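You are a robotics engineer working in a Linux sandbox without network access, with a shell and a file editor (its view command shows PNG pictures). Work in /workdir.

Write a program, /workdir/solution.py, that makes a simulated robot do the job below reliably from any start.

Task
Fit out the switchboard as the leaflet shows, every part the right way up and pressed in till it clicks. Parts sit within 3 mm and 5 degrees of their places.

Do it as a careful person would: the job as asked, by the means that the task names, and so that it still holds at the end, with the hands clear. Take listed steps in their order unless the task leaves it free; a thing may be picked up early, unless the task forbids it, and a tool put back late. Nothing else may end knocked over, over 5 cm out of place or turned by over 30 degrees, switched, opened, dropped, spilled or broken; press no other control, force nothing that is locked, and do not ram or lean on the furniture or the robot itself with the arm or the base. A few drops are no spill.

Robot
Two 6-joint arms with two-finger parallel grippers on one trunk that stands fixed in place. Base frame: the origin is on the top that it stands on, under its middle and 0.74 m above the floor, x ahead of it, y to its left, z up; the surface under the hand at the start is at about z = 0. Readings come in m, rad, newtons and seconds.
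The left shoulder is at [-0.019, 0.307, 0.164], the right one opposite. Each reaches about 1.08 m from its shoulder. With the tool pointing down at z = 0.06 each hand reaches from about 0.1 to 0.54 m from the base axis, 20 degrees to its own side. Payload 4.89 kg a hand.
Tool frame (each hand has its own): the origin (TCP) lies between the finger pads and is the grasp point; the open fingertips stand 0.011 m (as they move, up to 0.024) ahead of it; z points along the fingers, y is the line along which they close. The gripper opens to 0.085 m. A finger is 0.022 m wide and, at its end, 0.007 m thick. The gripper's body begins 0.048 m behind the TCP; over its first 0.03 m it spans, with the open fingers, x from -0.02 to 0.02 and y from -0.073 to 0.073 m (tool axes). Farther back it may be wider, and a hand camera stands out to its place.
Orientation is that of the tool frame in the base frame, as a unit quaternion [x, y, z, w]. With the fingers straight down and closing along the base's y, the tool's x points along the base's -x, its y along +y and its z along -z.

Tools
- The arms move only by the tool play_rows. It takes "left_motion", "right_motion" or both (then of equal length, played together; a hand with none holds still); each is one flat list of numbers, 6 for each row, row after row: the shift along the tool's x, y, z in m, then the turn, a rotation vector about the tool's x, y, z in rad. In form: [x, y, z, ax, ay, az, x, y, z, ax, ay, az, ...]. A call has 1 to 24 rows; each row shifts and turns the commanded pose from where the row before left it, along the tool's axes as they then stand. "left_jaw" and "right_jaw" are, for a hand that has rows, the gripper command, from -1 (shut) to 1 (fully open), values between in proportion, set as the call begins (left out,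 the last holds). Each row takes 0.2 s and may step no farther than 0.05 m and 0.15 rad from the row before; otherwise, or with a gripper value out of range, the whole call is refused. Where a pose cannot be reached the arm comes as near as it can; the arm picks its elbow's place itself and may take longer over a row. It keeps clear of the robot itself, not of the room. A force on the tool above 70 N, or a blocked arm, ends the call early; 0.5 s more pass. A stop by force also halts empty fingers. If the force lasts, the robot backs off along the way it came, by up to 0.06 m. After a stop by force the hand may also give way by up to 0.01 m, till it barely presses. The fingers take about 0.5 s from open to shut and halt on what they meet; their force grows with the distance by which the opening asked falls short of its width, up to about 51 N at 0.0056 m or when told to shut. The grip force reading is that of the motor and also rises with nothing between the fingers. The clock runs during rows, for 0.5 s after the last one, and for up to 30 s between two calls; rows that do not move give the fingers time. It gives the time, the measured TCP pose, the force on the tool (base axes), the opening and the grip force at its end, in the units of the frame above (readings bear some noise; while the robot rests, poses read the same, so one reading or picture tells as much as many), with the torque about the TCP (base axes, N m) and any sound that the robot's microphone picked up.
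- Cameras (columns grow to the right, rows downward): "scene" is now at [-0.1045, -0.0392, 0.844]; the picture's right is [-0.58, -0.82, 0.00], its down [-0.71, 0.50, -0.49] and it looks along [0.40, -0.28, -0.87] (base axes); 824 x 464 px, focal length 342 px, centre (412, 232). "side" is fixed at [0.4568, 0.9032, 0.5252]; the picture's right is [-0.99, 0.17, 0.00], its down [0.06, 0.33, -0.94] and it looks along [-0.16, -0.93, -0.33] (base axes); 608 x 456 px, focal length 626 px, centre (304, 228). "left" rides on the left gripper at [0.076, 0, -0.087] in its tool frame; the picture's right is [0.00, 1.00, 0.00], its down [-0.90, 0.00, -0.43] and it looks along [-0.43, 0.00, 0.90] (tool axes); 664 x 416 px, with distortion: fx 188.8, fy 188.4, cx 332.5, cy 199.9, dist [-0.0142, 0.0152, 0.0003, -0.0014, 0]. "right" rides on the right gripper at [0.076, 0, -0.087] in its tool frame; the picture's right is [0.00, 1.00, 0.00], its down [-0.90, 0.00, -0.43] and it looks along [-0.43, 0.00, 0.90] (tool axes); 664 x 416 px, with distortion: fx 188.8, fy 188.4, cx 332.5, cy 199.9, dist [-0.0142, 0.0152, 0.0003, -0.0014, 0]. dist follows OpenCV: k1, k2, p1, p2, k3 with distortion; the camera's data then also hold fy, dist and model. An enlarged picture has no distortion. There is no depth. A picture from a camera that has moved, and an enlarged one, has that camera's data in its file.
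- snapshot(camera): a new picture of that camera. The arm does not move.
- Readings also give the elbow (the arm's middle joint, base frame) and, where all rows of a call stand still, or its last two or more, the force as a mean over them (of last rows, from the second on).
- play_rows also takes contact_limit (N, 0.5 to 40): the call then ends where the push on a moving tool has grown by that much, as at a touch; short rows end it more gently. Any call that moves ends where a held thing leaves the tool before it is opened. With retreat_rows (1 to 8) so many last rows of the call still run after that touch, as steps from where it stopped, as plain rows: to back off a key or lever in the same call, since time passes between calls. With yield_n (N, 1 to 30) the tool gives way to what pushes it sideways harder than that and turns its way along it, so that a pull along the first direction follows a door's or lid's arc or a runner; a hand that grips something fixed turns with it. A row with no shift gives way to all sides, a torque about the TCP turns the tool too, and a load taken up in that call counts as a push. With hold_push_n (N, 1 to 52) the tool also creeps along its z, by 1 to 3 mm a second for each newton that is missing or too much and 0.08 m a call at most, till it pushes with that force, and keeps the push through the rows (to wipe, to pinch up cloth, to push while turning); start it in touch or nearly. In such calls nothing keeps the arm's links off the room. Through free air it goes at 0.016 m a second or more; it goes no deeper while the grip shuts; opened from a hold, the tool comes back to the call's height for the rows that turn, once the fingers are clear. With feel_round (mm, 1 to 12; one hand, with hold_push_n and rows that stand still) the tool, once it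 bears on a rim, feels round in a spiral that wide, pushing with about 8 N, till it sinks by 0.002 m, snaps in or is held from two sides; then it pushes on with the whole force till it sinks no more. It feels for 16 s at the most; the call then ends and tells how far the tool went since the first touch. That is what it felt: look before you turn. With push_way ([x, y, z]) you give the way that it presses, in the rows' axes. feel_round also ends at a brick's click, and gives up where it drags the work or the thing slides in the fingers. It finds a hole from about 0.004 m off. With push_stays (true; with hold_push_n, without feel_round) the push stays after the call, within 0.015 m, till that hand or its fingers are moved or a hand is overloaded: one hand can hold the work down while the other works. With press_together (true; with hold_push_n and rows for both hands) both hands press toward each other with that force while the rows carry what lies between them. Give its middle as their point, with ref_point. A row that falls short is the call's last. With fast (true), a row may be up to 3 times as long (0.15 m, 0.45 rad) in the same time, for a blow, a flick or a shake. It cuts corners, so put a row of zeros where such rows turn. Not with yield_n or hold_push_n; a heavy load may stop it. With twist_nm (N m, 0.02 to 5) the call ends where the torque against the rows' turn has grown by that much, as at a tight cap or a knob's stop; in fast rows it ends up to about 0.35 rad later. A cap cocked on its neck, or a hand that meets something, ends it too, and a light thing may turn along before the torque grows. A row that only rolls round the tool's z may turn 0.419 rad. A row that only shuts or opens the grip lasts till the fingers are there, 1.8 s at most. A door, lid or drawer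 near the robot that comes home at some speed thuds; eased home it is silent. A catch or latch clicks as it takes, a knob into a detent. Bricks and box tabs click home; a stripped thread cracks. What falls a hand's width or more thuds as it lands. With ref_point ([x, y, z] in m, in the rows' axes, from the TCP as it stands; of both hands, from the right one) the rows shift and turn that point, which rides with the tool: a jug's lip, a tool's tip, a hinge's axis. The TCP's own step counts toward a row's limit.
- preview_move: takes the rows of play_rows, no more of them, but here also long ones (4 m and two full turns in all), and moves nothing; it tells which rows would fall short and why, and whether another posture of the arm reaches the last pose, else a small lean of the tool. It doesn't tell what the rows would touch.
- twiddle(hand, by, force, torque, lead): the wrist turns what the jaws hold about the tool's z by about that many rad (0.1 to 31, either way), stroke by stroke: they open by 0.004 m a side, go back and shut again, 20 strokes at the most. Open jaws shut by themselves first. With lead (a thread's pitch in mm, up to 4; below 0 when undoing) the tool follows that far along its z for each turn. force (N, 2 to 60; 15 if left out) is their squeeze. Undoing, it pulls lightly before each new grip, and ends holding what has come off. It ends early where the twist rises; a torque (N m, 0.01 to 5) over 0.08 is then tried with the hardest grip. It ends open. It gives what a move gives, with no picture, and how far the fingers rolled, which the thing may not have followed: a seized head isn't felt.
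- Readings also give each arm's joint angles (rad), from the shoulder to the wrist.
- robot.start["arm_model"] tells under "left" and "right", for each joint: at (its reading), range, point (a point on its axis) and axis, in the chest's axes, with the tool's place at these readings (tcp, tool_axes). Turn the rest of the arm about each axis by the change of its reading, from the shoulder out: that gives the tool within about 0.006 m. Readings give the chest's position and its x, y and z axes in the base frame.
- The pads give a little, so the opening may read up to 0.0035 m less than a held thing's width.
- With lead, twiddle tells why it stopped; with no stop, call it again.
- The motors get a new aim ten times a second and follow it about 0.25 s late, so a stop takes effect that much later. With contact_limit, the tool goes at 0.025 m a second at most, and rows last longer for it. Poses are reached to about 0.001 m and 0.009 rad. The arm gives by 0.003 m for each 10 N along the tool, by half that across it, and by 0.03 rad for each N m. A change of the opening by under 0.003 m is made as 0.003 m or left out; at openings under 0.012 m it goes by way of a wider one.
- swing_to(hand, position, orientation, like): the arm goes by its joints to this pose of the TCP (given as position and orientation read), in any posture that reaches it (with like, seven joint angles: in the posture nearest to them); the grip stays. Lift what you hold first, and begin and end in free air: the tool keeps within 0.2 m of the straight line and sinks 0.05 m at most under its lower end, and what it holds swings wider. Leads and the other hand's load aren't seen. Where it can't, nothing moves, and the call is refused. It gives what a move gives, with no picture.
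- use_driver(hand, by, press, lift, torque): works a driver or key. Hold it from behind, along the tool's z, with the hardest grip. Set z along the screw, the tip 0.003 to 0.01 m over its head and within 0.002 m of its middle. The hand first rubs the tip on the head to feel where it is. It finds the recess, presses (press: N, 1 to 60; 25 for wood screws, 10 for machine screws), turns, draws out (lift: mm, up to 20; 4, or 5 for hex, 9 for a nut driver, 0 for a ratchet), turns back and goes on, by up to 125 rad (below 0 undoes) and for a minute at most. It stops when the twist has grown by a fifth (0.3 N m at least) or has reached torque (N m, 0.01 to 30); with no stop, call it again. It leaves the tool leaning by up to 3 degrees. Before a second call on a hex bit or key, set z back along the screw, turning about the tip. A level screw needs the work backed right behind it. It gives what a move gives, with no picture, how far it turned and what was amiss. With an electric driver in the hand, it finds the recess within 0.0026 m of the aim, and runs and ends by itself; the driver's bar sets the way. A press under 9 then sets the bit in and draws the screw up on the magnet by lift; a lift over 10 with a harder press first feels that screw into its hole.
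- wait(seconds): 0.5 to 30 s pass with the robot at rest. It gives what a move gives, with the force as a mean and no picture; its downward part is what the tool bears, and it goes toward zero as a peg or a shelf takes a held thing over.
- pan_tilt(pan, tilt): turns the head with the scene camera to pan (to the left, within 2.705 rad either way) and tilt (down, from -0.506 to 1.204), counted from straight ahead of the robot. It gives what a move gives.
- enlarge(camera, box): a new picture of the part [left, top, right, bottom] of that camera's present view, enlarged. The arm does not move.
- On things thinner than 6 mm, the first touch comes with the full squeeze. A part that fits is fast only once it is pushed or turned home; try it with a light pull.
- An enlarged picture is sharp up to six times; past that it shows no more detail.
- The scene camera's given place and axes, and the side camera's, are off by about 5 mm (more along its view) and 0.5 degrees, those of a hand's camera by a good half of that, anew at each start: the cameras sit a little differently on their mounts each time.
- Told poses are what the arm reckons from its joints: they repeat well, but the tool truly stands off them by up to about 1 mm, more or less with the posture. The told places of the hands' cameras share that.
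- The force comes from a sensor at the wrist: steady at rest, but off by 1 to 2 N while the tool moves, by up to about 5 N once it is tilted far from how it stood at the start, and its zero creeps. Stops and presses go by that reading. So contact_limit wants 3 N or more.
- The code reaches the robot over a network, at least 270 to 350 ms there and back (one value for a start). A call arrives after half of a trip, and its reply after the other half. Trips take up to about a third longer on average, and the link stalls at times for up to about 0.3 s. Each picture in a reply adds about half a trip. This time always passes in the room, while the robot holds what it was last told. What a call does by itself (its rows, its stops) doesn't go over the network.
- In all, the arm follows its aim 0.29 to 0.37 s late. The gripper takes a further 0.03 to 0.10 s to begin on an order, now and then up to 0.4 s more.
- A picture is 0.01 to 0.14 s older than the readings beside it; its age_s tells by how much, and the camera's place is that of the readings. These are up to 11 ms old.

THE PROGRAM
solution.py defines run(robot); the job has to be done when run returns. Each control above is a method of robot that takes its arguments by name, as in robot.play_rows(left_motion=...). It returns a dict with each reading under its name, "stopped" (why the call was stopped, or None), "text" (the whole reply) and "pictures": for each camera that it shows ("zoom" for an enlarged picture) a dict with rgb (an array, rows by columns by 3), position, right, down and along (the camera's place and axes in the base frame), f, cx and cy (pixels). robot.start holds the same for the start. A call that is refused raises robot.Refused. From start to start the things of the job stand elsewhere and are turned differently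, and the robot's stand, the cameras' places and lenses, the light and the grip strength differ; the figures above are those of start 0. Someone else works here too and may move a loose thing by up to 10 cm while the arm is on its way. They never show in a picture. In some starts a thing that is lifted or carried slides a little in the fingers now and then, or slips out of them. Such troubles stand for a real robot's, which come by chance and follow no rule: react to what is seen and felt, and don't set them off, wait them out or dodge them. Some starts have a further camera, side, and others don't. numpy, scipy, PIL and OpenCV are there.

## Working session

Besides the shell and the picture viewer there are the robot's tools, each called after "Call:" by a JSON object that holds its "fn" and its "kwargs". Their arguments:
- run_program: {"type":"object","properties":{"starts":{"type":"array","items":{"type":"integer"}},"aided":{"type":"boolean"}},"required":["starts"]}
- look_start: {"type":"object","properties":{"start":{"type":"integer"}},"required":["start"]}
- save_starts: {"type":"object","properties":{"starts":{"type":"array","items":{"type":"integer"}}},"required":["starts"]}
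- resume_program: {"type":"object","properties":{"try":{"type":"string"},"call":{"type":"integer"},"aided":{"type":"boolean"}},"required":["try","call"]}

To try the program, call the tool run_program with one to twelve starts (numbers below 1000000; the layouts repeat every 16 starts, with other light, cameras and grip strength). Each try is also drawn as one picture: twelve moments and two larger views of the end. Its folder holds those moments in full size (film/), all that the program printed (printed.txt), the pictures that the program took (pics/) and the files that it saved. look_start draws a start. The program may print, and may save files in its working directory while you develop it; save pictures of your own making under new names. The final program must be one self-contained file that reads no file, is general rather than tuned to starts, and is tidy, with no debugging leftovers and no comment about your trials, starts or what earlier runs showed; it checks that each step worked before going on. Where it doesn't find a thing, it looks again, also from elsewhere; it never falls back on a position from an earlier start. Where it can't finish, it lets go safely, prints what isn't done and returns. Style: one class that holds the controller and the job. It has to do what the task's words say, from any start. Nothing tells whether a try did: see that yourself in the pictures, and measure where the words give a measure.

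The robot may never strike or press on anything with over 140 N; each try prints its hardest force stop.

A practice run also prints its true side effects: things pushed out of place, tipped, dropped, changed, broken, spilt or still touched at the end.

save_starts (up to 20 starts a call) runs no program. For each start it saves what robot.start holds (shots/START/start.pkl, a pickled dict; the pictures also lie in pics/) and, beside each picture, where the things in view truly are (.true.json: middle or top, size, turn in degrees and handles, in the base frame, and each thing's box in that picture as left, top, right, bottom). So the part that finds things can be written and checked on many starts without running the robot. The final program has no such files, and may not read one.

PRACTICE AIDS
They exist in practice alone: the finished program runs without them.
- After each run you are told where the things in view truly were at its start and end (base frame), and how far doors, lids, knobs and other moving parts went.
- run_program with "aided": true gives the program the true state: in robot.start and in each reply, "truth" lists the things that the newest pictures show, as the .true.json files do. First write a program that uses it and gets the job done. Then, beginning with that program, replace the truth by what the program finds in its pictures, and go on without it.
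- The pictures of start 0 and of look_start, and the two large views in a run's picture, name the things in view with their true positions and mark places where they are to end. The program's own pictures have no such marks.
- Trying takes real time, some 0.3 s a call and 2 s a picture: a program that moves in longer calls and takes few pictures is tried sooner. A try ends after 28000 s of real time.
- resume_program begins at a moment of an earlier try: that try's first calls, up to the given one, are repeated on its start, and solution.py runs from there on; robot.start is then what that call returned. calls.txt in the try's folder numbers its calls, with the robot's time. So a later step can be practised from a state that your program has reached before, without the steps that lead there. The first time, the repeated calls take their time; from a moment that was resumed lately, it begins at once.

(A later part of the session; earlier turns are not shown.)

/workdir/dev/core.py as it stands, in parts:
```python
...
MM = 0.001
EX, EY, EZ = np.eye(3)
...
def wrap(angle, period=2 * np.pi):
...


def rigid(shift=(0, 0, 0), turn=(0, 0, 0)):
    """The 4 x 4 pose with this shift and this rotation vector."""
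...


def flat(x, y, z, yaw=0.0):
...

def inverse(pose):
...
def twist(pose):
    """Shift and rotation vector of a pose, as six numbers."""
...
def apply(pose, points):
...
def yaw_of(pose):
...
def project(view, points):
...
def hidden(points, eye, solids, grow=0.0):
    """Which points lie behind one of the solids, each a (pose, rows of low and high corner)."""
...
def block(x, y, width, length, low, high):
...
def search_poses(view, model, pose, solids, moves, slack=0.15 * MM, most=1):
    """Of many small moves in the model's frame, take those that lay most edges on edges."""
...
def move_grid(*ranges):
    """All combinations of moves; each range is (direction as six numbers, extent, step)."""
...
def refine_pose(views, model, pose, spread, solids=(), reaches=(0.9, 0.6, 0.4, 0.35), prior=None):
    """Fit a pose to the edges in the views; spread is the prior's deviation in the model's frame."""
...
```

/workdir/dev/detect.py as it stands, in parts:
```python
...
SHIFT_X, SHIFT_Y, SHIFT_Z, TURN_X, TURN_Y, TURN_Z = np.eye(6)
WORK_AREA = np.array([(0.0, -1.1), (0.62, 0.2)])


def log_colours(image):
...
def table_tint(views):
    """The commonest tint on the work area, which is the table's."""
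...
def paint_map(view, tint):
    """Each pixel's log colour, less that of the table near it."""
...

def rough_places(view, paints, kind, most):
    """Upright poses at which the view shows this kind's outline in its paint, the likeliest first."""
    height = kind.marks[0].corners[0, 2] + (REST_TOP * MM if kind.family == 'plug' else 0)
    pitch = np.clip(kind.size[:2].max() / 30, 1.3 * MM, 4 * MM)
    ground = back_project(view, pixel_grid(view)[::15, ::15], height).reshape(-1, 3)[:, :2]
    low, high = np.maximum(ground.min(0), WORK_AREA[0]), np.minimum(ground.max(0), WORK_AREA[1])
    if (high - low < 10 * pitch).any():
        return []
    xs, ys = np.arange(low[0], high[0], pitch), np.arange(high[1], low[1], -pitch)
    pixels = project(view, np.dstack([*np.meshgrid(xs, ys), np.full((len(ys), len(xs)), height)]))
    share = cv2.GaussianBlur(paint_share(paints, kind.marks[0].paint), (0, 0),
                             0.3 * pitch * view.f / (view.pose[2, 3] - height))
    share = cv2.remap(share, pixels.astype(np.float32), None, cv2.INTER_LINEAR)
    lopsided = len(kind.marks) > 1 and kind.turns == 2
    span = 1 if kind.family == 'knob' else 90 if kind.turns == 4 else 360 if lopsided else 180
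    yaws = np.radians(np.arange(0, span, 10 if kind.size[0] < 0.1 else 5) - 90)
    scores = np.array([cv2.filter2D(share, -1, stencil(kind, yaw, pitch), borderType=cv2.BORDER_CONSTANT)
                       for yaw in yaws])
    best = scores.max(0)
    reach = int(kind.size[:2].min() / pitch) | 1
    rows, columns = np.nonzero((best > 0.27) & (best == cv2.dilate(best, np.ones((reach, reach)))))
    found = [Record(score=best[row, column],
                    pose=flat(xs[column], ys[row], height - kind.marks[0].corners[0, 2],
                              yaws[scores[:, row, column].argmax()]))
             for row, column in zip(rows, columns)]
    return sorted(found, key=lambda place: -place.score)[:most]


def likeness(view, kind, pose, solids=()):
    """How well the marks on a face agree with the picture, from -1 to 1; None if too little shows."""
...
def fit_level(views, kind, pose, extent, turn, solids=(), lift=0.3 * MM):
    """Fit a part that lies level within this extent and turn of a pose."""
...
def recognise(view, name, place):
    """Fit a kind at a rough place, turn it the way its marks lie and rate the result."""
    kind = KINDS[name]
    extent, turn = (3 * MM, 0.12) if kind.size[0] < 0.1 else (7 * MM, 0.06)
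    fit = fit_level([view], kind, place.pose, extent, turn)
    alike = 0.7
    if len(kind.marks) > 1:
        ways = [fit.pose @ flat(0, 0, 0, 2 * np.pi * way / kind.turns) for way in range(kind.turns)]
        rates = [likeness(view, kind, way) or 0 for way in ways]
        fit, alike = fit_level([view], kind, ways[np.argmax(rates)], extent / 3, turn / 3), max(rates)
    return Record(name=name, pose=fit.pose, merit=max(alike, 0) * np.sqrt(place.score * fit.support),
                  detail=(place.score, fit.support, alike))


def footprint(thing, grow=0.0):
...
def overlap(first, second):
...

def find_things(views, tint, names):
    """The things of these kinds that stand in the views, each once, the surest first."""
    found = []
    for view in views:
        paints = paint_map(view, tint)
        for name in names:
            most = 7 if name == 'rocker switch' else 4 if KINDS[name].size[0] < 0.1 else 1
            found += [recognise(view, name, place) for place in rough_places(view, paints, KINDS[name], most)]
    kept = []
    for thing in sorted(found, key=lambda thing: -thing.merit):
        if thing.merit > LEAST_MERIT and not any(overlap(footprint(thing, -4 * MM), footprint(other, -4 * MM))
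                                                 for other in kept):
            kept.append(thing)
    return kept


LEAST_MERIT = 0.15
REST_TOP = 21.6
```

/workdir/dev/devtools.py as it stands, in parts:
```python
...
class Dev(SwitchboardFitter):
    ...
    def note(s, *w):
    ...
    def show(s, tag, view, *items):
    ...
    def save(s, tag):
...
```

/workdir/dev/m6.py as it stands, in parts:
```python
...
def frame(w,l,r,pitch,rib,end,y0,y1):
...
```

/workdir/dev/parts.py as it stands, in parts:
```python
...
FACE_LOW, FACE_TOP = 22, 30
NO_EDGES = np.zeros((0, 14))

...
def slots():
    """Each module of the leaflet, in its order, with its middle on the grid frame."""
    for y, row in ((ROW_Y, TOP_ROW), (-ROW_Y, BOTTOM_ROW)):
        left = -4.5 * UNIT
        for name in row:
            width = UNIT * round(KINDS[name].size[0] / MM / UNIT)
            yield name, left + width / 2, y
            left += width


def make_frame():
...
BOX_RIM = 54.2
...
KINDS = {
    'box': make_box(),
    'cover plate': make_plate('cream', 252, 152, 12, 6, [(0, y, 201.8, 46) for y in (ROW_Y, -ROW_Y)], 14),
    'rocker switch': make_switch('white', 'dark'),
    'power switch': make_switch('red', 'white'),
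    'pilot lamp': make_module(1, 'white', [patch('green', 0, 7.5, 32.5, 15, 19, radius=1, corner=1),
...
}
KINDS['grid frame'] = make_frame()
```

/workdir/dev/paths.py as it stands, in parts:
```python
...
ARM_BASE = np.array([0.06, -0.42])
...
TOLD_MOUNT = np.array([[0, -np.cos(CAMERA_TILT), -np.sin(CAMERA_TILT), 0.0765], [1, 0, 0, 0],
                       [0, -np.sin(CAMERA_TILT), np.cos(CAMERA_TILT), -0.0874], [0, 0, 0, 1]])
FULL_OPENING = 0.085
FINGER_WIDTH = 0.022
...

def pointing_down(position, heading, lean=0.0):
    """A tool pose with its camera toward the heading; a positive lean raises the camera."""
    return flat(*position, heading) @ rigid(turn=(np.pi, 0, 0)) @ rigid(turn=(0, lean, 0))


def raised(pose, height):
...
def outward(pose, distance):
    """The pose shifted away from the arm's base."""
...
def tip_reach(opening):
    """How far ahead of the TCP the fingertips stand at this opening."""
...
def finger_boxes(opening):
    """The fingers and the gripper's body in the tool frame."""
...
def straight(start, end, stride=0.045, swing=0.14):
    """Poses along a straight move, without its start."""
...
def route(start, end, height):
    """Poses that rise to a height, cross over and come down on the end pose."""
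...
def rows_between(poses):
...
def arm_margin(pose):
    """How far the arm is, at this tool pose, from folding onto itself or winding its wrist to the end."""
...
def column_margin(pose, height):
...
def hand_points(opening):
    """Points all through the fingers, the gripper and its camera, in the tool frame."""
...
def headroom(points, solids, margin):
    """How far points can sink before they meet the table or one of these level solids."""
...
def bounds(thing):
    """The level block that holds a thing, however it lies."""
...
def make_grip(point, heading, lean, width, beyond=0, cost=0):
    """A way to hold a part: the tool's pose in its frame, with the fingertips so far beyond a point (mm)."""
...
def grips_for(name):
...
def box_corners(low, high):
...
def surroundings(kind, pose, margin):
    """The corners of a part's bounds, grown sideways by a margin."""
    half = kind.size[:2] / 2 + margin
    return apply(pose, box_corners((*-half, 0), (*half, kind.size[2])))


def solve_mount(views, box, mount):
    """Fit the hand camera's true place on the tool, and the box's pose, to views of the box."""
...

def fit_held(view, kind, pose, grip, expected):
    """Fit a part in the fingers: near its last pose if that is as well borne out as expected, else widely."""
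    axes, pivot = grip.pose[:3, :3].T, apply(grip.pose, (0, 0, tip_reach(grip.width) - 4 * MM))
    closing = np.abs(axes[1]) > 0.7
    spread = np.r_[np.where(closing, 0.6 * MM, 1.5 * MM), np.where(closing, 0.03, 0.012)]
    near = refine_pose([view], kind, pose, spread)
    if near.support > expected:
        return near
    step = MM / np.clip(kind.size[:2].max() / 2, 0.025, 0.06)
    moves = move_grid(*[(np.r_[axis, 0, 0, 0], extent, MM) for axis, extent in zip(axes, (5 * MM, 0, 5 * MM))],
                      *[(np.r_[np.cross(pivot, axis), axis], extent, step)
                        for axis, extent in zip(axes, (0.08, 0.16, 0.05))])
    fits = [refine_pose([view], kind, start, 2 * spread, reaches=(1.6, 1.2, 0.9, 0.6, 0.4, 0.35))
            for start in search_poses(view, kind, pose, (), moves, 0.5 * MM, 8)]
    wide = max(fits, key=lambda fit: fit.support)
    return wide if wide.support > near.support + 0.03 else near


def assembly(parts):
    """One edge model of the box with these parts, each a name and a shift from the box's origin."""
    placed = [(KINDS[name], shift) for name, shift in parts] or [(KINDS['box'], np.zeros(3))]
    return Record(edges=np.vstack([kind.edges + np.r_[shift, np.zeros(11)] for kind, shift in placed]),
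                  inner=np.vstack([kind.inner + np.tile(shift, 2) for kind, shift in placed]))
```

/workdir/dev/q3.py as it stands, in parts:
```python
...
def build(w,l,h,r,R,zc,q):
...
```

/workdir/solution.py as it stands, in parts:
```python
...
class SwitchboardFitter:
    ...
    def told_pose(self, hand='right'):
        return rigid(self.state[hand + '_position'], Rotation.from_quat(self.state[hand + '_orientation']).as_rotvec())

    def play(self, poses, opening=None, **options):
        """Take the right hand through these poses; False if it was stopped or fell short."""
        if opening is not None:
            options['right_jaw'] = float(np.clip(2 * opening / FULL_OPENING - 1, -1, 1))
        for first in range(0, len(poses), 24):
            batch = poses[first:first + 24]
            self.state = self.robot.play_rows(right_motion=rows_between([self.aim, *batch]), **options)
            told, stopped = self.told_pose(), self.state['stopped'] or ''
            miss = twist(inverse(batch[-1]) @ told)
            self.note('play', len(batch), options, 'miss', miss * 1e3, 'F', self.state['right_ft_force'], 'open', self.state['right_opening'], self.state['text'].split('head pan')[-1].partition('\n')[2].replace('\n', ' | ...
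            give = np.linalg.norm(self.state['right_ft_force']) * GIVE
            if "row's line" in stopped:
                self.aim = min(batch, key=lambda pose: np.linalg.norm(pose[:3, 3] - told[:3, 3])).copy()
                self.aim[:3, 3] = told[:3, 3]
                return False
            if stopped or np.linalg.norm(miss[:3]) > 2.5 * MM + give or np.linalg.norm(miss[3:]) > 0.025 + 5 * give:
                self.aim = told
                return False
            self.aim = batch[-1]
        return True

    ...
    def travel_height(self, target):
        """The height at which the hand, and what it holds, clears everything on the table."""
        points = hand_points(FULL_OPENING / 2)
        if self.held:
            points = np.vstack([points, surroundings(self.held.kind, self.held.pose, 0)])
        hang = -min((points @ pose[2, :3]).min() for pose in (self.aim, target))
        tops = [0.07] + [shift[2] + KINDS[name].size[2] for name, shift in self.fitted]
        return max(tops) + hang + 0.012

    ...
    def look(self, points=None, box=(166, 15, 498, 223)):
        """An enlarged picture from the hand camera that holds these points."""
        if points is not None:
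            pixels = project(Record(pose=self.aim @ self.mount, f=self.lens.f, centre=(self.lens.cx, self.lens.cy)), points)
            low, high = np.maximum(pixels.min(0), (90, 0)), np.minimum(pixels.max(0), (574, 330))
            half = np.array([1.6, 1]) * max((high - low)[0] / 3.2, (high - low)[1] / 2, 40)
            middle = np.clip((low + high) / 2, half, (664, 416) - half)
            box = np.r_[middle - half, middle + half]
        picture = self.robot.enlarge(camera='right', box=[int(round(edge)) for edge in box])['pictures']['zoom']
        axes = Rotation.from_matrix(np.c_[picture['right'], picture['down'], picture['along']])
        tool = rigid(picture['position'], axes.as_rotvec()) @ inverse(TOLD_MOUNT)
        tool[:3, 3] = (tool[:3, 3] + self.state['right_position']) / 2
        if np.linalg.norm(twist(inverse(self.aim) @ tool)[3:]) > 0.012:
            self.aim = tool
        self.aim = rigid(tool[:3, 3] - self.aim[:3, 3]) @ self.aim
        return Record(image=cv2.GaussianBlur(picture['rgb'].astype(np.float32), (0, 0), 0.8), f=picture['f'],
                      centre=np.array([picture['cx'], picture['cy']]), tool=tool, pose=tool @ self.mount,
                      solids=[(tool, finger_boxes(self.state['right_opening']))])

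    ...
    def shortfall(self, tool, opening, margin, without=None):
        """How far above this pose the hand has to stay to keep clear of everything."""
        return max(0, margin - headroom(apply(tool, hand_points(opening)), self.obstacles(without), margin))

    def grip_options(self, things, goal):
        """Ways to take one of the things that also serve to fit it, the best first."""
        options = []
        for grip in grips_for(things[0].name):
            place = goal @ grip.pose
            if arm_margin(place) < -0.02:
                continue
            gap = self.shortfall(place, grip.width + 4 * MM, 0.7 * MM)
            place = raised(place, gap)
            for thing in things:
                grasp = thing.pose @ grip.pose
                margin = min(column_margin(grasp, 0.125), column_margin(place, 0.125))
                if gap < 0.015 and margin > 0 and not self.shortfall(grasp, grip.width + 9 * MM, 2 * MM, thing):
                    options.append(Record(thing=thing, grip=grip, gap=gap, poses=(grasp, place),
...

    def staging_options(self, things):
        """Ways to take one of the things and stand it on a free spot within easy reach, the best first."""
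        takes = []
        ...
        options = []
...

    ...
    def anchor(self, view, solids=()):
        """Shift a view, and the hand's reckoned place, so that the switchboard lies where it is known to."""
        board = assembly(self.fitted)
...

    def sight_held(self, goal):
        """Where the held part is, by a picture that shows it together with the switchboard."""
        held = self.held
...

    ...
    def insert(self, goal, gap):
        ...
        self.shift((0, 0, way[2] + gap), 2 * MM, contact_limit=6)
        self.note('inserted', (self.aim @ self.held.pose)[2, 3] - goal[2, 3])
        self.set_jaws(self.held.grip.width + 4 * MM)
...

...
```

View /workdir/tmp/a.png

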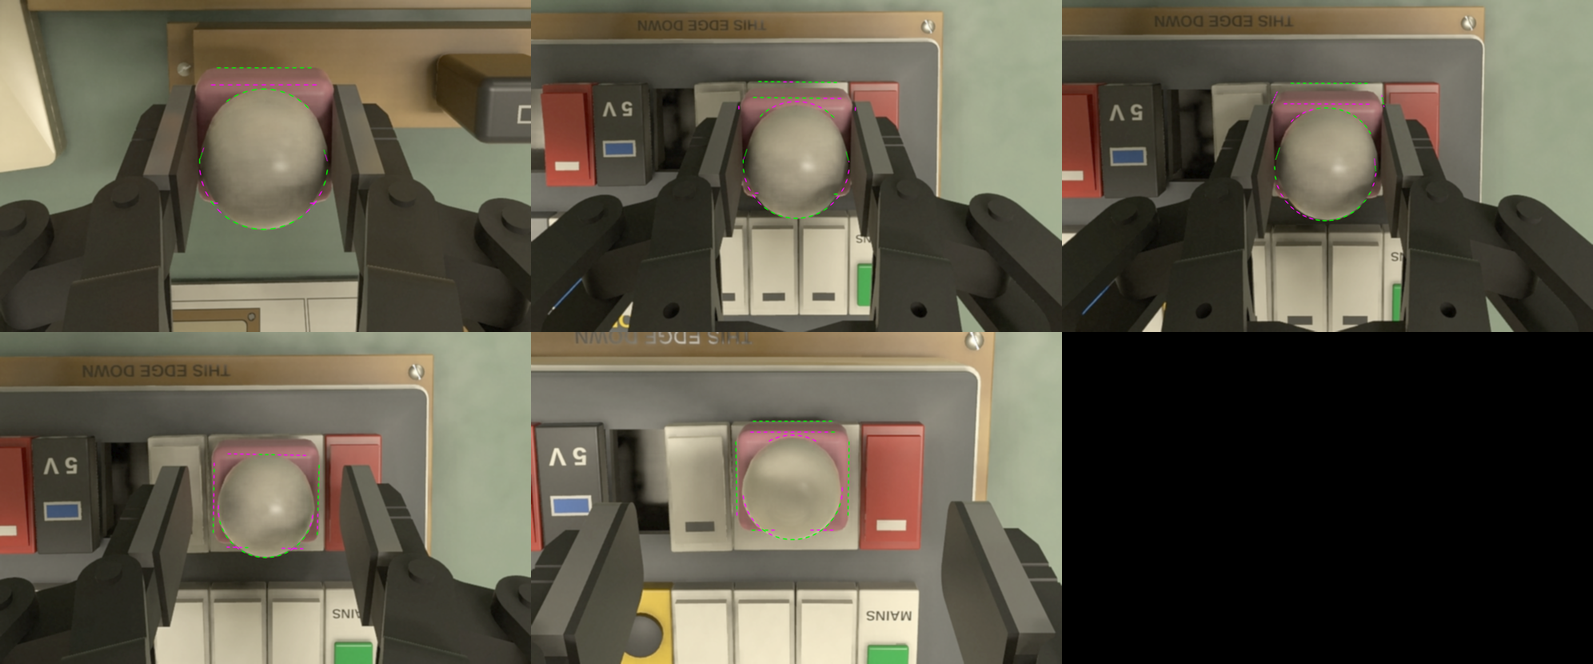

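```bash
cd /workdir/dev && cp job.py job_old.py
python3 - <<'E'
s=open('parts.py').read()
s=s.replace('''KINDS['grid frame'] = make_frame()
''','''KINDS['grid frame'] = make_frame()


def make_step(name, place, hover, catch, squareness=(20, 20, 12), spot=None, straddle=0):
    """A part's seat in the box, the heights over it to aim from and to let go at, how square it has to hang
    (mrad), where to press it and how wide to keep the fingers for that."""
    spot = (0, 0, KINDS[name].size[2] / MM) if spot is None else spot
    return Record(name=name, kind=KINDS[name], shift=np.array(place) * MM, hover=hover * MM, catch=catch * MM,
                  squareness=np.array(squareness) / 1000, spot=np.array(spot) * MM, straddle=straddle * MM)


def leaflet():
    """The steps of the leaflet in their order."""
    steps = [make_step('grid frame', (0, 0, 44), 24, 4, (8, 5, 2.5))]
    faces = {}
    for name, x, y in slots():
        faces[name] = np.array([x, y, 36 + FACE_TOP])
        style = dict(spot=(0, 0, FACE_TOP), straddle=16) if name in ('fan regulator', 'dimmer') else {}
        steps.append(make_step(name, (x, y, 36), 37, 16, **style))
    return steps + [
        make_step('cover plate', (0, 0, 52), 28, 13, (12, 8, 2.5), (0, 3.5, 12)),
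        make_step('blue knob', faces['fan regulator'] + (0, 0, 1), 22, 4, (20, 20, 999)),
        make_step('orange knob', faces['dimmer'] + (0, 0, 1), 22, 4, (20, 20, 999)),
        make_step('phone adaptor', faces['grey socket'] + (0, -7, 0), 28, 7),
        make_step('night light', faces['white socket'] + (0, -7, 0), 28, 7, spot=(0, 5, 43))]
''')
s=s.replace("NO_EDGES = np.zeros((0, 14))","PIN_LENGTH = 16\nNO_EDGES = np.zeros((0, 14))")
open('parts.py','w').write(s)

s=open('paths.py').read()
s=s.replace('''    half = kind.size[:2] / 2 + margin
    return apply(pose, box_corners((*-half, 0), (*half, kind.size[2])))''','''    half = kind.size[:2] / 2 + margin
    return apply(pose, box_corners((*-half, -PIN_LENGTH * MM * (kind.family == 'plug')), (*half, kind.size[2])))''')
a=s.index('def fit_held');b=s.index('def assembly')
s=s[:a]+'''def in_hand(view):
    """A view as it stands in the tool's frame."""
    back = inverse(view.tool)
    return Record(**{**vars(view), 'pose': back @ view.pose,
                     'solids': [(back @ pose, boxes) for pose, boxes in view.solids]})


def fit_held(views, held, widely=False):
    """Fit a part's pose in the tool's frame near its last one or, after a slide, widely."""
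    views, grip = [in_hand(view) for view in views], held.grip
    axes, pivot = grip.pose[:3, :3].T, apply(grip.pose, (0, 0, tip_reach(grip.width) - 4 * MM))
    closing = np.abs(axes[1]) > 0.7
    spread = np.r_[np.where(closing, 0.6 * MM, 1.5 * MM), np.where(closing, 0.03, 0.012)]
    near = refine_pose(views, held.kind, held.pose, spread)
    if not widely:
        return near
    step = MM / np.clip(held.kind.size[:2].max() / 2, 0.025, 0.06)
    moves = move_grid(*[(np.r_[axis, 0, 0, 0], extent, MM) for axis, extent in zip(axes, (5 * MM, 0, 6 * MM))],
                      *[(np.r_[np.cross(pivot, axis), axis], extent, step)
                        for axis, extent in zip(axes, (0.08, 0.16, 0.05))])
    fits = [refine_pose(views, held.kind, start, 2 * spread, reaches=(1.6, 1.2, 0.9, 0.6, 0.4, 0.35))
            for view in views for start in search_poses(view, held.kind, held.pose, (), moves, 0.5 * MM, 6)]
    wide = max(fits, key=lambda fit: fit.support)
    return wide if wide.support > near.support + 0.03 else near


def assembly(steps):
    """One edge model of the parts of these steps in their seats, or of the bare box."""
    placed = [(step.kind, step.shift) for step in steps] or [(KINDS['box'], np.zeros(3))]
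    return Record(edges=np.vstack([kind.edges + np.r_[shift, np.zeros(11)] for kind, shift in placed]),
                  inner=np.vstack([kind.inner + np.tile(shift, 2) for kind, shift in placed]))
'''
open('paths.py','w').write(s)

s=open('detect.py').read()
a=s.index('def find_things')
s=s[:a]+'''def find_things(views, tint, names, solids=()):
    """The things of this list of names that stand in the views and not behind the solids, the surest first."""
    found = []
    for view in views:
        paints = paint_map(view, tint)
        for name in set(names):
            kind = KINDS[name]
            places = [place for place in rough_places(view, paints, kind)
                      if not hidden(apply(place.pose, [kind.size * EZ]), view.pose[:3, 3], solids)[0]]
            most = names.count(name) + 3 * (kind.size[0] < 0.1)
            found += [recognise(view, name, place) for place in places[:most]]
    kept, missing = [], list(names)
    for thing in sorted(found, key=lambda thing: -thing.merit):
        if thing.merit > LEAST_MERIT and thing.name in missing and not any(
                overlap(footprint(thing, -4 * MM), footprint(other, -4 * MM)) for other in kept):
            kept.append(thing)
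            missing.remove(thing.name)
    return kept
'''
s=s.replace("def rough_places(view, paints, kind, most):","def rough_places(view, paints, kind):").replace("key=lambda place: -place.score)[:most]","key=lambda place: -place.score)")
s=s.replace("WORK_AREA = np.array([(0.0, -1.1), (0.62, 0.2)])","WORK_AREA = np.array([(0.0, -1.1), (0.62, 0.2)])\nLEAST_MERIT = 0.2\nREST_TOP = 21.6")
s=s.replace('''    return Record(name=name, pose=fit.pose, merit=max(alike, 0) * np.sqrt(place.score * fit.support),
                  detail=(place.score, fit.support, alike))''','''    return Record(name=name, pose=fit.pose, merit=max(alike, 0) * np.sqrt(place.score * fit.support))''')
open('detect.py','w').write(s)
E
cat > job.py <<'E'


# ------------------------------------------------------------------ the job

# The box, the plugs' rest, the leaflet and the wall on the right, in the box's frame.
FIXTURES = np.array([block(0, 0, 244, 144, 0, BOX_RIM), block(0, 114, 168, 40, 0, REST_TOP),
                     block(0, 300, 400, 200, 0, 300), block(700, 0, 200, 2000, 0, 1000)])
GIVE = 0.3 * MM
SWEEPS = ((0.3, np.pi / 2, (-0.88, -0.66, -0.44, -0.22, 0.0)), (0.33, -np.pi / 2, (-0.78, -0.55, -0.33, -0.11)))
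LEFT_PARK = (0.35, 0.38, 0.42)
TRIES = 10
HARDEST_PRESS = 50


def require(condition, trouble):
    if not condition:
        raise RuntimeError(trouble)


class SwitchboardFitter:
    """Fits out the switchboard with the right hand, guided by that hand's camera."""

    def __init__(self, robot):
        self.robot = robot
        self.state = robot.start
        self.aim = self.told_pose()
        self.mount = TOLD_MOUNT
        self.tint = self.box = self.held = None
        self.steps, self.fitted, self.things = leaflet(), [], []
        self.snapped = False

    # ---- the job

    def fit_out(self):
        try:
            self.set_up()
            for step in self.steps:
                self.fit(step)
        except (RuntimeError, self.robot.Refused) as trouble:
            print(f'Giving up: {trouble}.')
        self.withdraw()
        undone = [step.name for step in self.steps[len(self.fitted):]]
        print('Not fitted: ' + ', '.join(undone) if undone else 'Every part is fitted and has snapped in.')

    def set_up(self):
        """Clear the left hand away, find the box, calibrate the camera on it and find the parts."""
        self.park_left()
        self.move(raised(self.aim, max(0.34 - self.aim[2, 3], 0.01)))
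        for sweep in SWEEPS:
            views = self.sweep(*sweep)
            self.tint = table_tint(views)
            boxes = find_things(views, self.tint, ['box'])
            if boxes:
                break
        require(boxes, 'the box is nowhere to be seen')
        box = boxes[0].pose @ flat(0, 0, 0, np.pi * (boxes[0].pose[0, 1] < 0))
        close = [view for view in views if abs(view.tool[1, 3] - box[1, 3]) < 0.2]
        for heading, lean, offset, height in ((270, 0, (0.04, 0.02), 0.2), (180, 25, (0.03, 0), 0.19),
                                              (90, 0, (0.04, -0.02), 0.17)):
            self.travel(pointing_down((*(box[:2, 3] + offset), height), np.radians(heading), np.radians(lean)))
            close.append(self.look(surroundings(KINDS['box'], box, 25 * MM)))
        self.mount, self.box, state = solve_mount(close, box, self.mount)
        self.note('mount', state[:11] * 1e3, state[11:] * 1e3, 'box', twist(self.box) * 1e3)
        for view in close: self.show('box', view, (KINDS['box'], self.box))
        for view in views:
            view.pose = view.tool @ self.mount
        self.take_stock(views)

    def fit(self, step):
        goal = self.box @ rigid(step.shift)
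        for _ in range(TRIES):
            self.note('==', len(self.fitted), step.name)
            try:
                if not self.held:
                    self.fetch(step.name, goal)
                self.insert(step, goal)
                self.press_home(step, goal)
                self.fitted.append(step)
                self.save(f'{len(self.fitted):02d}')
                return
            except RuntimeError as trouble:
                print(f'{step.name}: {trouble}.')
                self.note('TROUBLE', trouble)
                self.recover()
        raise RuntimeError(f'the {step.name} would not go in')

    def recover(self):
        """Get the hand clear after a mishap, and put down what it can't fit as it holds it."""
        self.play([self.aim], may_stop=True)
        if self.held and self.state['right_opening'] < self.held.grip.width / 2:
            self.held, self.things = None, []
        if not self.held:
            self.play([self.aim], max(self.state['right_opening'] + 6 * MM, 0.02), may_stop=True)
        self.shift((0, 0, max(self.travel_height(self.aim) - self.aim[2, 3], 0)), may_stop=True)
        if self.held:
            self.held.mishaps += 1
            if self.held.mishaps > 2:
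                self.set_down(self.held.origin)

    def withdraw(self):
        try:
            if self.held:
                self.set_down(self.held.origin)
            self.travel(pointing_down((0.3, -0.15, 0.3), np.pi), FULL_OPENING)
        except (RuntimeError, self.robot.Refused) as trouble:
            print(f'While withdrawing: {trouble}.')
            self.play([self.aim], FULL_OPENING, may_stop=True)
            self.shift((0, 0, 0.08), may_stop=True)

    # ---- moving

    def told_pose(self, hand='right'):
        return rigid(self.state[hand + '_position'], Rotation.from_quat(self.state[hand + '_orientation']).as_rotvec())

    def play(self, poses, opening=None, may_stop=False, **options):
        """Take the right hand through these poses. Tells whether it got there, where a stop is allowed."""
        if opening is not None:
            options['right_jaw'] = float(np.clip(2 * opening / FULL_OPENING - 1, -1, 1))
        for first in range(0, len(poses), 24):
            batch = poses[first:first + 24]
            self.state = self.robot.play_rows(right_motion=rows_between([self.aim, *batch]), **options)
            self.snapped |= 'snap' in self.state['text']
            told, stopped = self.told_pose(), self.state['stopped'] or ''
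            miss = twist(inverse(batch[-1]) @ told)
            self.note('play', len(batch), options, 'miss', miss * 1e3, 'F', self.state['right_ft_force'], 'open', self.state['right_opening'], self.state['text'].split('head pan')[-1].partition('\n')[2].replace('\n', ' | '))
            give = np.linalg.norm(self.state['right_ft_force']) * GIVE
            self.aim = batch[-1]
            if stopped or np.linalg.norm(miss[:3]) > 2.5 * MM + give or np.linalg.norm(miss[3:]) > 0.025 + 5 * give:
                self.aim = told
                if "row's line" in stopped:
                    nearest = min(batch, key=lambda pose: np.linalg.norm(pose[:3, 3] - told[:3, 3]))
                    self.aim = rigid(told[:3, 3] - nearest[:3, 3]) @ nearest
                require(may_stop, 'the hand was stopped' if stopped else 'the hand fell short')
                return False
        return True

    def shift(self, way, stride=0.045, **options):
        return self.play(straight(self.aim, rigid(way) @ self.aim, stride), **options)

    def move(self, target, **options):
        return self.play(straight(self.aim, target), **options)

    def travel(self, target, opening=None):
        """Go to a pose over everything on the table."""
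        if not self.play(route(self.aim, target, self.travel_height(target)), opening, may_stop=True):
            require(not self.state['stopped'], 'the hand was stopped on its way')
            self.play(route(self.aim, target, self.travel_height(target)))

    def travel_height(self, target):
        """The height at which the hand, and what it holds, clears everything on the table."""
        points = hand_points(FULL_OPENING / 2)
        if self.held:
            points = np.vstack([points, surroundings(self.held.kind, self.held.pose, 0)])
        hang = -min((points @ pose[2, :3]).min() for pose in (self.aim, target))
        return max([0.07] + [step.shift[2] + step.kind.size[2] for step in self.fitted]) + hang + 0.012

    def park_left(self):
        start = self.told_pose('left')
        up = raised(start, LEFT_PARK[2] - start[2, 3])
        poses = [start, *straight(start, up), *straight(up, rigid(LEFT_PARK - up[:3, 3]) @ up)]
        for first in range(0, len(poses) - 1, 24):
            self.state = self.robot.play_rows(left_motion=rows_between(poses[first:first + 25]))

    def in_reach(self, target):
        way = route(self.aim, target, self.travel_height(target))
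        way = way[::-int(np.ceil(len(way) / 24))][::-1]
        text = self.robot.preview_move(right_motion=rows_between([self.aim, *way]))['text']
        if 'short' in text: self.note('preview', text[:250])
        return 'short' not in text

    # ---- looking

    def look(self, points=None):
        """An enlarged picture from the hand camera that holds these points, or all that lies ahead."""
        box = (166, 15, 498, 223)
        if points is not None:
            pixels = project(Record(pose=self.aim @ self.mount, f=188.8, centre=(332, 200)), points)
            low, high = np.maximum(pixels.min(0), (90, 0)), np.minimum(pixels.max(0), (574, 330))
            half = np.array([1.6, 1]) * max((high - low)[0] / 3.2, (high - low)[1] / 2, 40)
            middle = np.clip((low + high) / 2, half, (664, 416) - half)
            box = np.r_[middle - half, middle + half]
        picture = self.robot.enlarge(camera='right', box=[int(round(side)) for side in box])['pictures']['zoom']
        axes = Rotation.from_matrix(np.c_[picture['right'], picture['down'], picture['along']])
        tool = rigid(picture['position'], axes.as_rotvec()) @ inverse(TOLD_MOUNT)
        tool[:3, 3] = (tool[:3, 3] + self.state['right_position']) / 2
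        if np.linalg.norm(twist(inverse(self.aim) @ tool)[3:]) > 0.012:
            self.aim = tool
        self.aim = rigid(tool[:3, 3] - self.aim[:3, 3]) @ self.aim
        return Record(image=cv2.GaussianBlur(picture['rgb'].astype(np.float32), (0, 0), 0.8), f=picture['f'],
                      centre=np.array([picture['cx'], picture['cy']]), tool=tool, pose=tool @ self.mount,
                      solids=[(tool, finger_boxes(self.state['right_opening']))])

    def sweep(self, x, heading, line):
        views = []
        for y in line if self.aim[1, 3] < ARM_BASE[1] else line[::-1]:
            self.travel(pointing_down((x, y, 0.3), heading), FULL_OPENING)
            views.append(self.look())
            self.show('sweep', views[-1])
        return views

    def take_stock(self, views):
        """Find the parts that are not fitted yet."""
        names = [step.name for step in self.steps[len(self.fitted):]]
        board = [(self.box, block(0, 0, 244, 144, 0, 66)[None])]
        self.things = find_things(views, self.tint, names, board)
        for thing in self.things:
            kind = KINDS[thing.name]
            if kind.turns == 1:
                turn = yaw_of(inverse(thing.pose) @ self.box)
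                thing.pose = thing.pose @ flat(0, 0, 0, turn - wrap(turn, np.pi) * (kind.family != 'knob'))
        for thing in self.things: self.note('found', thing.name, thing.pose[:3, 3] * 1e3, round(np.degrees(yaw_of(thing.pose))), round(thing.merit, 2))
        self.note('stock', len(self.things), 'of', len(names))

    def find(self, name):
        """The loose parts of a kind; where none is known, the table is looked over again."""
        views = []
        for sweep in SWEEPS:
            if all(thing.name != name for thing in self.things):
                views += self.sweep(*sweep)
                self.take_stock(views)
        things = [thing for thing in self.things if thing.name == name]
        require(things, 'it is nowhere to be seen')
        return things

    def anchor(self, view, solids=()):
        """Shift a view, and the hand's reckoned place, so that the switchboard lies where it is known to."""
        fit = refine_pose([view], assembly(self.fitted), self.box, [1 * MM] * 3 + [1e-4] * 3, solids,
                          (1.5, 1.1, 0.8, 0.6, 0.4))
        back = rigid((self.box[:3, 3] - fit.pose[:3, 3]) * (fit.support > 0.3))
        self.note('anchor', back[:3, 3] * 1e3, round(fit.support, 2), round(fit.count))
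        view.pose, view.tool, self.aim = back @ view.pose, back @ view.tool, back @ self.aim
        view.solids = [(back @ pose, boxes) for pose, boxes in view.solids]

    def sight_held(self, *others):
        """Measure how the held part lies in the fingers, in a picture that also shows its other poses."""
        held = self.held
        require(self.state['right_opening'] > held.grip.width / 2, 'it slipped out of the fingers')

        def look():
            poses = (self.aim @ held.pose, *others)
            return self.look(np.vstack([surroundings(held.kind, pose, 20 * MM) for pose in poses]))

        view = look()
        fit = fit_held([view], held)
        if fit.support < held.support - 0.08:
            self.note('doubt', round(fit.support, 2))
            self.shift((0.008, 0.008, 0.012))
            aside = look()
            self.show('aside', aside)
            self.shift((-0.008, -0.008, -0.012))
            view = look()
            fit = fit_held([view, aside], held, widely=True)
        self.note('held', twist(held.grip.pose @ fit.pose) * 1e3, round(fit.support, 2), round(fit.count))
        if not others: self.show('held', view, (held.kind, view.tool @ fit.pose))
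        require(fit.support > 0.35, 'it is not seen to lie well in the fingers')
        held.pose, held.support = fit.pose, fit.support
        return view

    def sight_over(self, goal):
        """Where the held part is, by a picture that shows it together with the switchboard."""
        view = self.sight_held(goal)
        self.anchor(view, [(view.tool @ self.held.pose, self.held.kind.inner)])
        self.show('align', view, (self.held.kind, view.tool @ self.held.pose), (assembly(self.fitted), self.box))
        self.note('at', twist(inverse(goal) @ view.tool @ self.held.pose) * 1e3)
        return view.tool @ self.held.pose

    def sight_loose(self, step, goal):
        """The fit of a part that was let go in its seat."""
        view = self.look(surroundings(step.kind, goal, 25 * MM))
        self.anchor(view, [(goal, step.kind.inner)])
        fits = [refine_pose([view], step.kind, raised(goal, height * MM), [1.5 * MM] * 2 + [3 * MM] + [0.03] * 3,
                            reaches=(2, 1.5, 1, 0.7, 0.5)) for height in (1, 4, 7)]
        fit = max(fits, key=lambda fit: fit.support)
        self.show('loose', view, (step.kind, fit.pose))
        self.note('loose', twist(inverse(goal) @ fit.pose) * 1e3, [round(f.support, 2) for f in fits], likeness(view, step.kind, fit.pose))
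        return fit

    # ---- planning

    def obstacles(self, without=None):
        return ([(self.box, FIXTURES)] + [(self.box @ rigid(step.shift), step.kind.inner) for step in self.fitted]
                + [bounds(thing) for thing in self.things if thing is not without])

    def shortfall(self, tool, opening, margin, without=None):
        """How far above this pose the hand has to stay to keep clear of everything."""
        return max(0, margin - headroom(apply(tool, hand_points(opening)), self.obstacles(without), margin))

    def grip_options(self, things, goal):
        """Ways to take one of the things that also serve to fit it, the best first."""
        options = []
        for grip in grips_for(things[0].name):
            place = goal @ grip.pose
            if arm_margin(place) < -0.02:
                continue
            gap = self.shortfall(place, grip.width + 4 * MM, 0.7 * MM)
            place = raised(place, gap)
            for thing in things:
                grasp = thing.pose @ grip.pose
                margin = min(column_margin(grasp, 0.125), column_margin(place, 0.125))
                if gap < 0.015 and margin > 0 and not self.shortfall(grasp, grip.width + 9 * MM, 2 * MM, thing):
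                    options.append(Record(thing=thing, grip=grip, poses=(grasp, place),
                                          cost=grip.cost + gap / 0.005 + max(0, 0.018 - margin) / 0.003))
        return sorted(options, key=lambda option: option.cost)

    def staging_options(self, things):
        """Ways to take one of the things and stand it on a free spot within easy reach, the best first."""
        takes = []
        for grip in grips_for(things[0].name):
            for thing in things:
                grasp = thing.pose @ grip.pose
                margin = column_margin(grasp, 0.125)
                if margin > 0 and not self.shortfall(grasp, grip.width + 9 * MM, 2 * MM, thing):
                    takes.append((grip.cost + max(0, 0.018 - margin) / 0.003, thing, grip))
        spots = [self.box @ flat(x, y, 0) for x in (-0.3, -0.25, -0.2, 0.2, 0.25, 0.3) for y in (0.03, 0.07, 0.11)]
        spots = [spot for spot in spots if headroom(spot[None, :3, 3], self.obstacles(), 0.05) > -MM]
        options = []
        for cost, thing, grip in sorted(takes, key=lambda take: take[0])[:8]:
            for spot in sorted(spots, key=lambda spot: np.linalg.norm(spot[:2, 3] - thing.pose[:2, 3])):
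                place = spot @ grip.pose
                if column_margin(place, 0.125) > 0.015 and not self.shortfall(place, grip.width + 9 * MM, 2 * MM):
                    options.append(Record(thing=thing, grip=grip, spot=spot, poses=(thing.pose @ grip.pose, place)))
                    break
        return options

    def first_in_reach(self, options):
        for option in options[:8]:
            if all(self.in_reach(outward(pose, -4 * MM)) for pose in option.poses):
                return option
        return None

    # ---- handling

    def fetch(self, name, goal):
        """Take a part of this kind in a grip that serves to fit it, by way of a free spot if need be."""
        for _ in range(4):
            things = self.find(name)
            option = self.first_in_reach(self.grip_options(things, goal))
            if option:
                self.pick(option.thing, option.grip)
                return
            option = self.first_in_reach(self.staging_options(things))
            require(option, 'it lies out of reach')
            self.note('staging')
            self.pick(option.thing, option.grip)
            self.set_down(option.spot)
        raise RuntimeError('no grip serves to fit it')

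    def pick(self, thing, grip):
        kind = KINDS[thing.name]
        self.travel(raised(thing.pose @ grip.pose, 0.05), grip.width + 9 * MM)
        view = self.look(surroundings(kind, thing.pose, 20 * MM))
        fit = fit_level([view], kind, thing.pose, 6 * MM, 0.08, lift=0.5 * MM)
        alike = likeness(view, kind, fit.pose) if len(kind.marks) > 1 else None
        self.note('pick', thing.name, grip.label, twist(inverse(thing.pose) @ fit.pose) * 1e3, fit.support, alike)
        self.show('pick', view, (kind, fit.pose))
        others, self.things = [other for other in self.things if other is not thing], []
        require(fit.support > 0.5 and (alike is None or alike > 0.3), 'it no longer lies where it was seen')
        self.move(fit.pose @ grip.pose, contact_limit=8)
        self.play([self.aim], 0)
        require(abs(self.state['right_opening'] - grip.width) < 3 * MM, 'the fingers did not close on it')
        self.things = others
        self.held = Record(name=thing.name, kind=kind, pose=inverse(grip.pose), grip=grip, origin=fit.pose,
                           support=0.68, mishaps=0)
        self.shift((0, 0, 0.05))
        self.sight_held()

    def let_go(self, clearance):
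        self.play([self.aim], self.held.grip.width + clearance)
        self.held = None

    def set_down(self, spot):
        held = self.held
        self.travel(raised(spot, 0.02) @ inverse(held.pose))
        self.sight_held()
        self.move(raised(spot, 0.006) @ inverse(held.pose))
        self.shift((0, 0, -0.007), 2 * MM, may_stop=True, contact_limit=4)
        self.let_go(9 * MM)
        self.things.append(Record(name=held.name, pose=spot))

    def carry(self, hover):
        """Bring the held part to a pose; plates go low and along the rows, under the arm's shoulder."""
        if self.held.kind.family != 'plate':
            self.travel(hover @ inverse(self.held.pose))
            return
        way = (hover - self.aim @ self.held.pose)[:3, 3]
        self.shift(way * EZ)
        self.move(rigid(-way * EY) @ hover @ inverse(self.held.pose))
        self.sight_held()
        self.move(rigid(-way * EY) @ hover @ inverse(self.held.pose))
        self.move(hover @ inverse(self.held.pose), contact_limit=6)

    def align(self, step, goal, hover):
        """Hang the held part at a hover pose, as square to its goal as the step wants; gives its pose there."""
        pose = self.sight_over(goal)
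        for _ in range(8):
            if (np.abs(twist(inverse(goal) @ pose)[3:]) < step.squareness).all():
                break
            tool = hover @ inverse(self.held.pose)
            self.play([*straight(self.aim, tool @ rigid(turn=(0, 0, 0.03))), tool])
            pose = self.sight_over(goal)
        return pose

    def insert(self, step, goal):
        """Lower the held part into its seat as far as the fingers can go, and let go of it."""
        hover = raised(goal, step.hover)
        if step.name == 'grid frame':
            hover = hover @ flat(-0.07, 0.012, 0)
        self.carry(hover)
        way = (goal - self.align(step, goal, hover))[:3, 3]
        gap = max(self.shortfall(goal @ inverse(self.held.pose), self.held.grip.width + 4 * MM, 0.7 * MM), 1.5 * MM)
        require(gap < step.catch + 2 * MM, 'it lies too deep in the fingers')
        self.snapped = False
        self.shift(way * (1, 1, 0))
        floor = self.aim[2, 3] + way[2]
        for _ in range(2):
            if self.shift((0, 0, floor + gap - self.aim[2, 3]), 2 * MM, may_stop=True, contact_limit=6):
                break
            require(self.state['right_opening'] > self.held.grip.width / 2, 'it slipped out of the fingers')
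            if self.aim[2, 3] - floor < step.catch:
                break
        self.note('inserted', (self.aim[2, 3] - floor) * 1e3, 'gap', gap * 1e3)
        require(self.aim[2, 3] - floor < max(gap + MM, step.catch), 'it caught on the way in')
        self.let_go(4 * MM)
        self.shift((0, 0, 0.03))

    def press_home(self, step, goal):
        """Press a part that stands in its seat until it snaps in."""
        for _ in range(3):
            if self.snapped:
                return
            fit = self.sight_loose(step, goal)
            offset = twist(inverse(goal) @ fit.pose)
            if fit.support < 0.4 or np.linalg.norm(offset[:2]) > 3 * MM or offset[2] > min(step.catch, 8 * MM):
                break
            self.press(apply(goal, step.spot), max(offset[2], 2 * MM), step.straddle)
        if not self.snapped:
            self.things = [thing for thing in self.things if thing.name != step.name]
            self.things.append(Record(name=step.name, pose=fit.pose))
            raise RuntimeError('it did not snap in')

    def press(self, point, proud, opening):
        """Press with the edge of the fingertips, harder and harder, on what stands proud of a point."""
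        grip = make_grip((0, 0, 0), 270, 16, opening / MM)
        touch = rigid(point - self.box[:3, 3]) @ self.box @ grip.pose @ rigid((FINGER_WIDTH / 2, 0, 0))
        self.travel(raised(touch, proud + 2 * MM), opening)
        while not self.snapped and self.state['right_ft_force'][2] < HARDEST_PRESS:
            depth = touch[2, 3] - self.told_pose()[2, 3]
            if depth > 4 * MM or not self.shift((0, 0, -3.9 * MM), MM, may_stop=True):
                break
        self.note('pressed', (self.told_pose()[2, 3] - touch[2, 3]) * 1e3, self.state['right_ft_force'], self.snapped)
        self.move(raised(touch, 0.03))
E
cat > main.py <<'E'


def run(robot):
    SwitchboardFitter(robot).fit_out()
E
cat > full.py <<'E'
def run(robot):
    t = time.process_time(); s = Dev(robot); s.fit_out(); s.note('cpu', time.process_time() - t)
E
cat > build.sh <<'E'
#!/bin/bash
# usage: build.sh [tail file]  -> solution.py   (no argument: the final program, without the dev hooks)
cd /workdir/dev
if [ -z "$1" ]; then cat core.py parts.py detect.py paths.py job.py main.py | grep -vE 'self\.(note|show|save)\(' > ../solution.py; else cat core.py parts.py detect.py paths.py job.py devtools.py $1 > ../solution.py; fi
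python3 -m py_compile ../solution.py
E
cat > lg.sh <<'E'
#!/bin/bash
# lg.sh RUNGLOB [pattern]: the log without quiet moves
for d in /workdir/runs/$1; do echo "## $(basename $d)"; sed 's/miss \[[^]]*\]//; s/np.float64//g; s/  */ /g' $d/log.txt | grep -E "${2:-TROUBLE|staging|doubt|stock|cpu|preview|stopped|short}" | cut -c1-${3:-170}; done
E
chmod +x lg.sh; ./build.sh full.py
```

```text
(no output)
```

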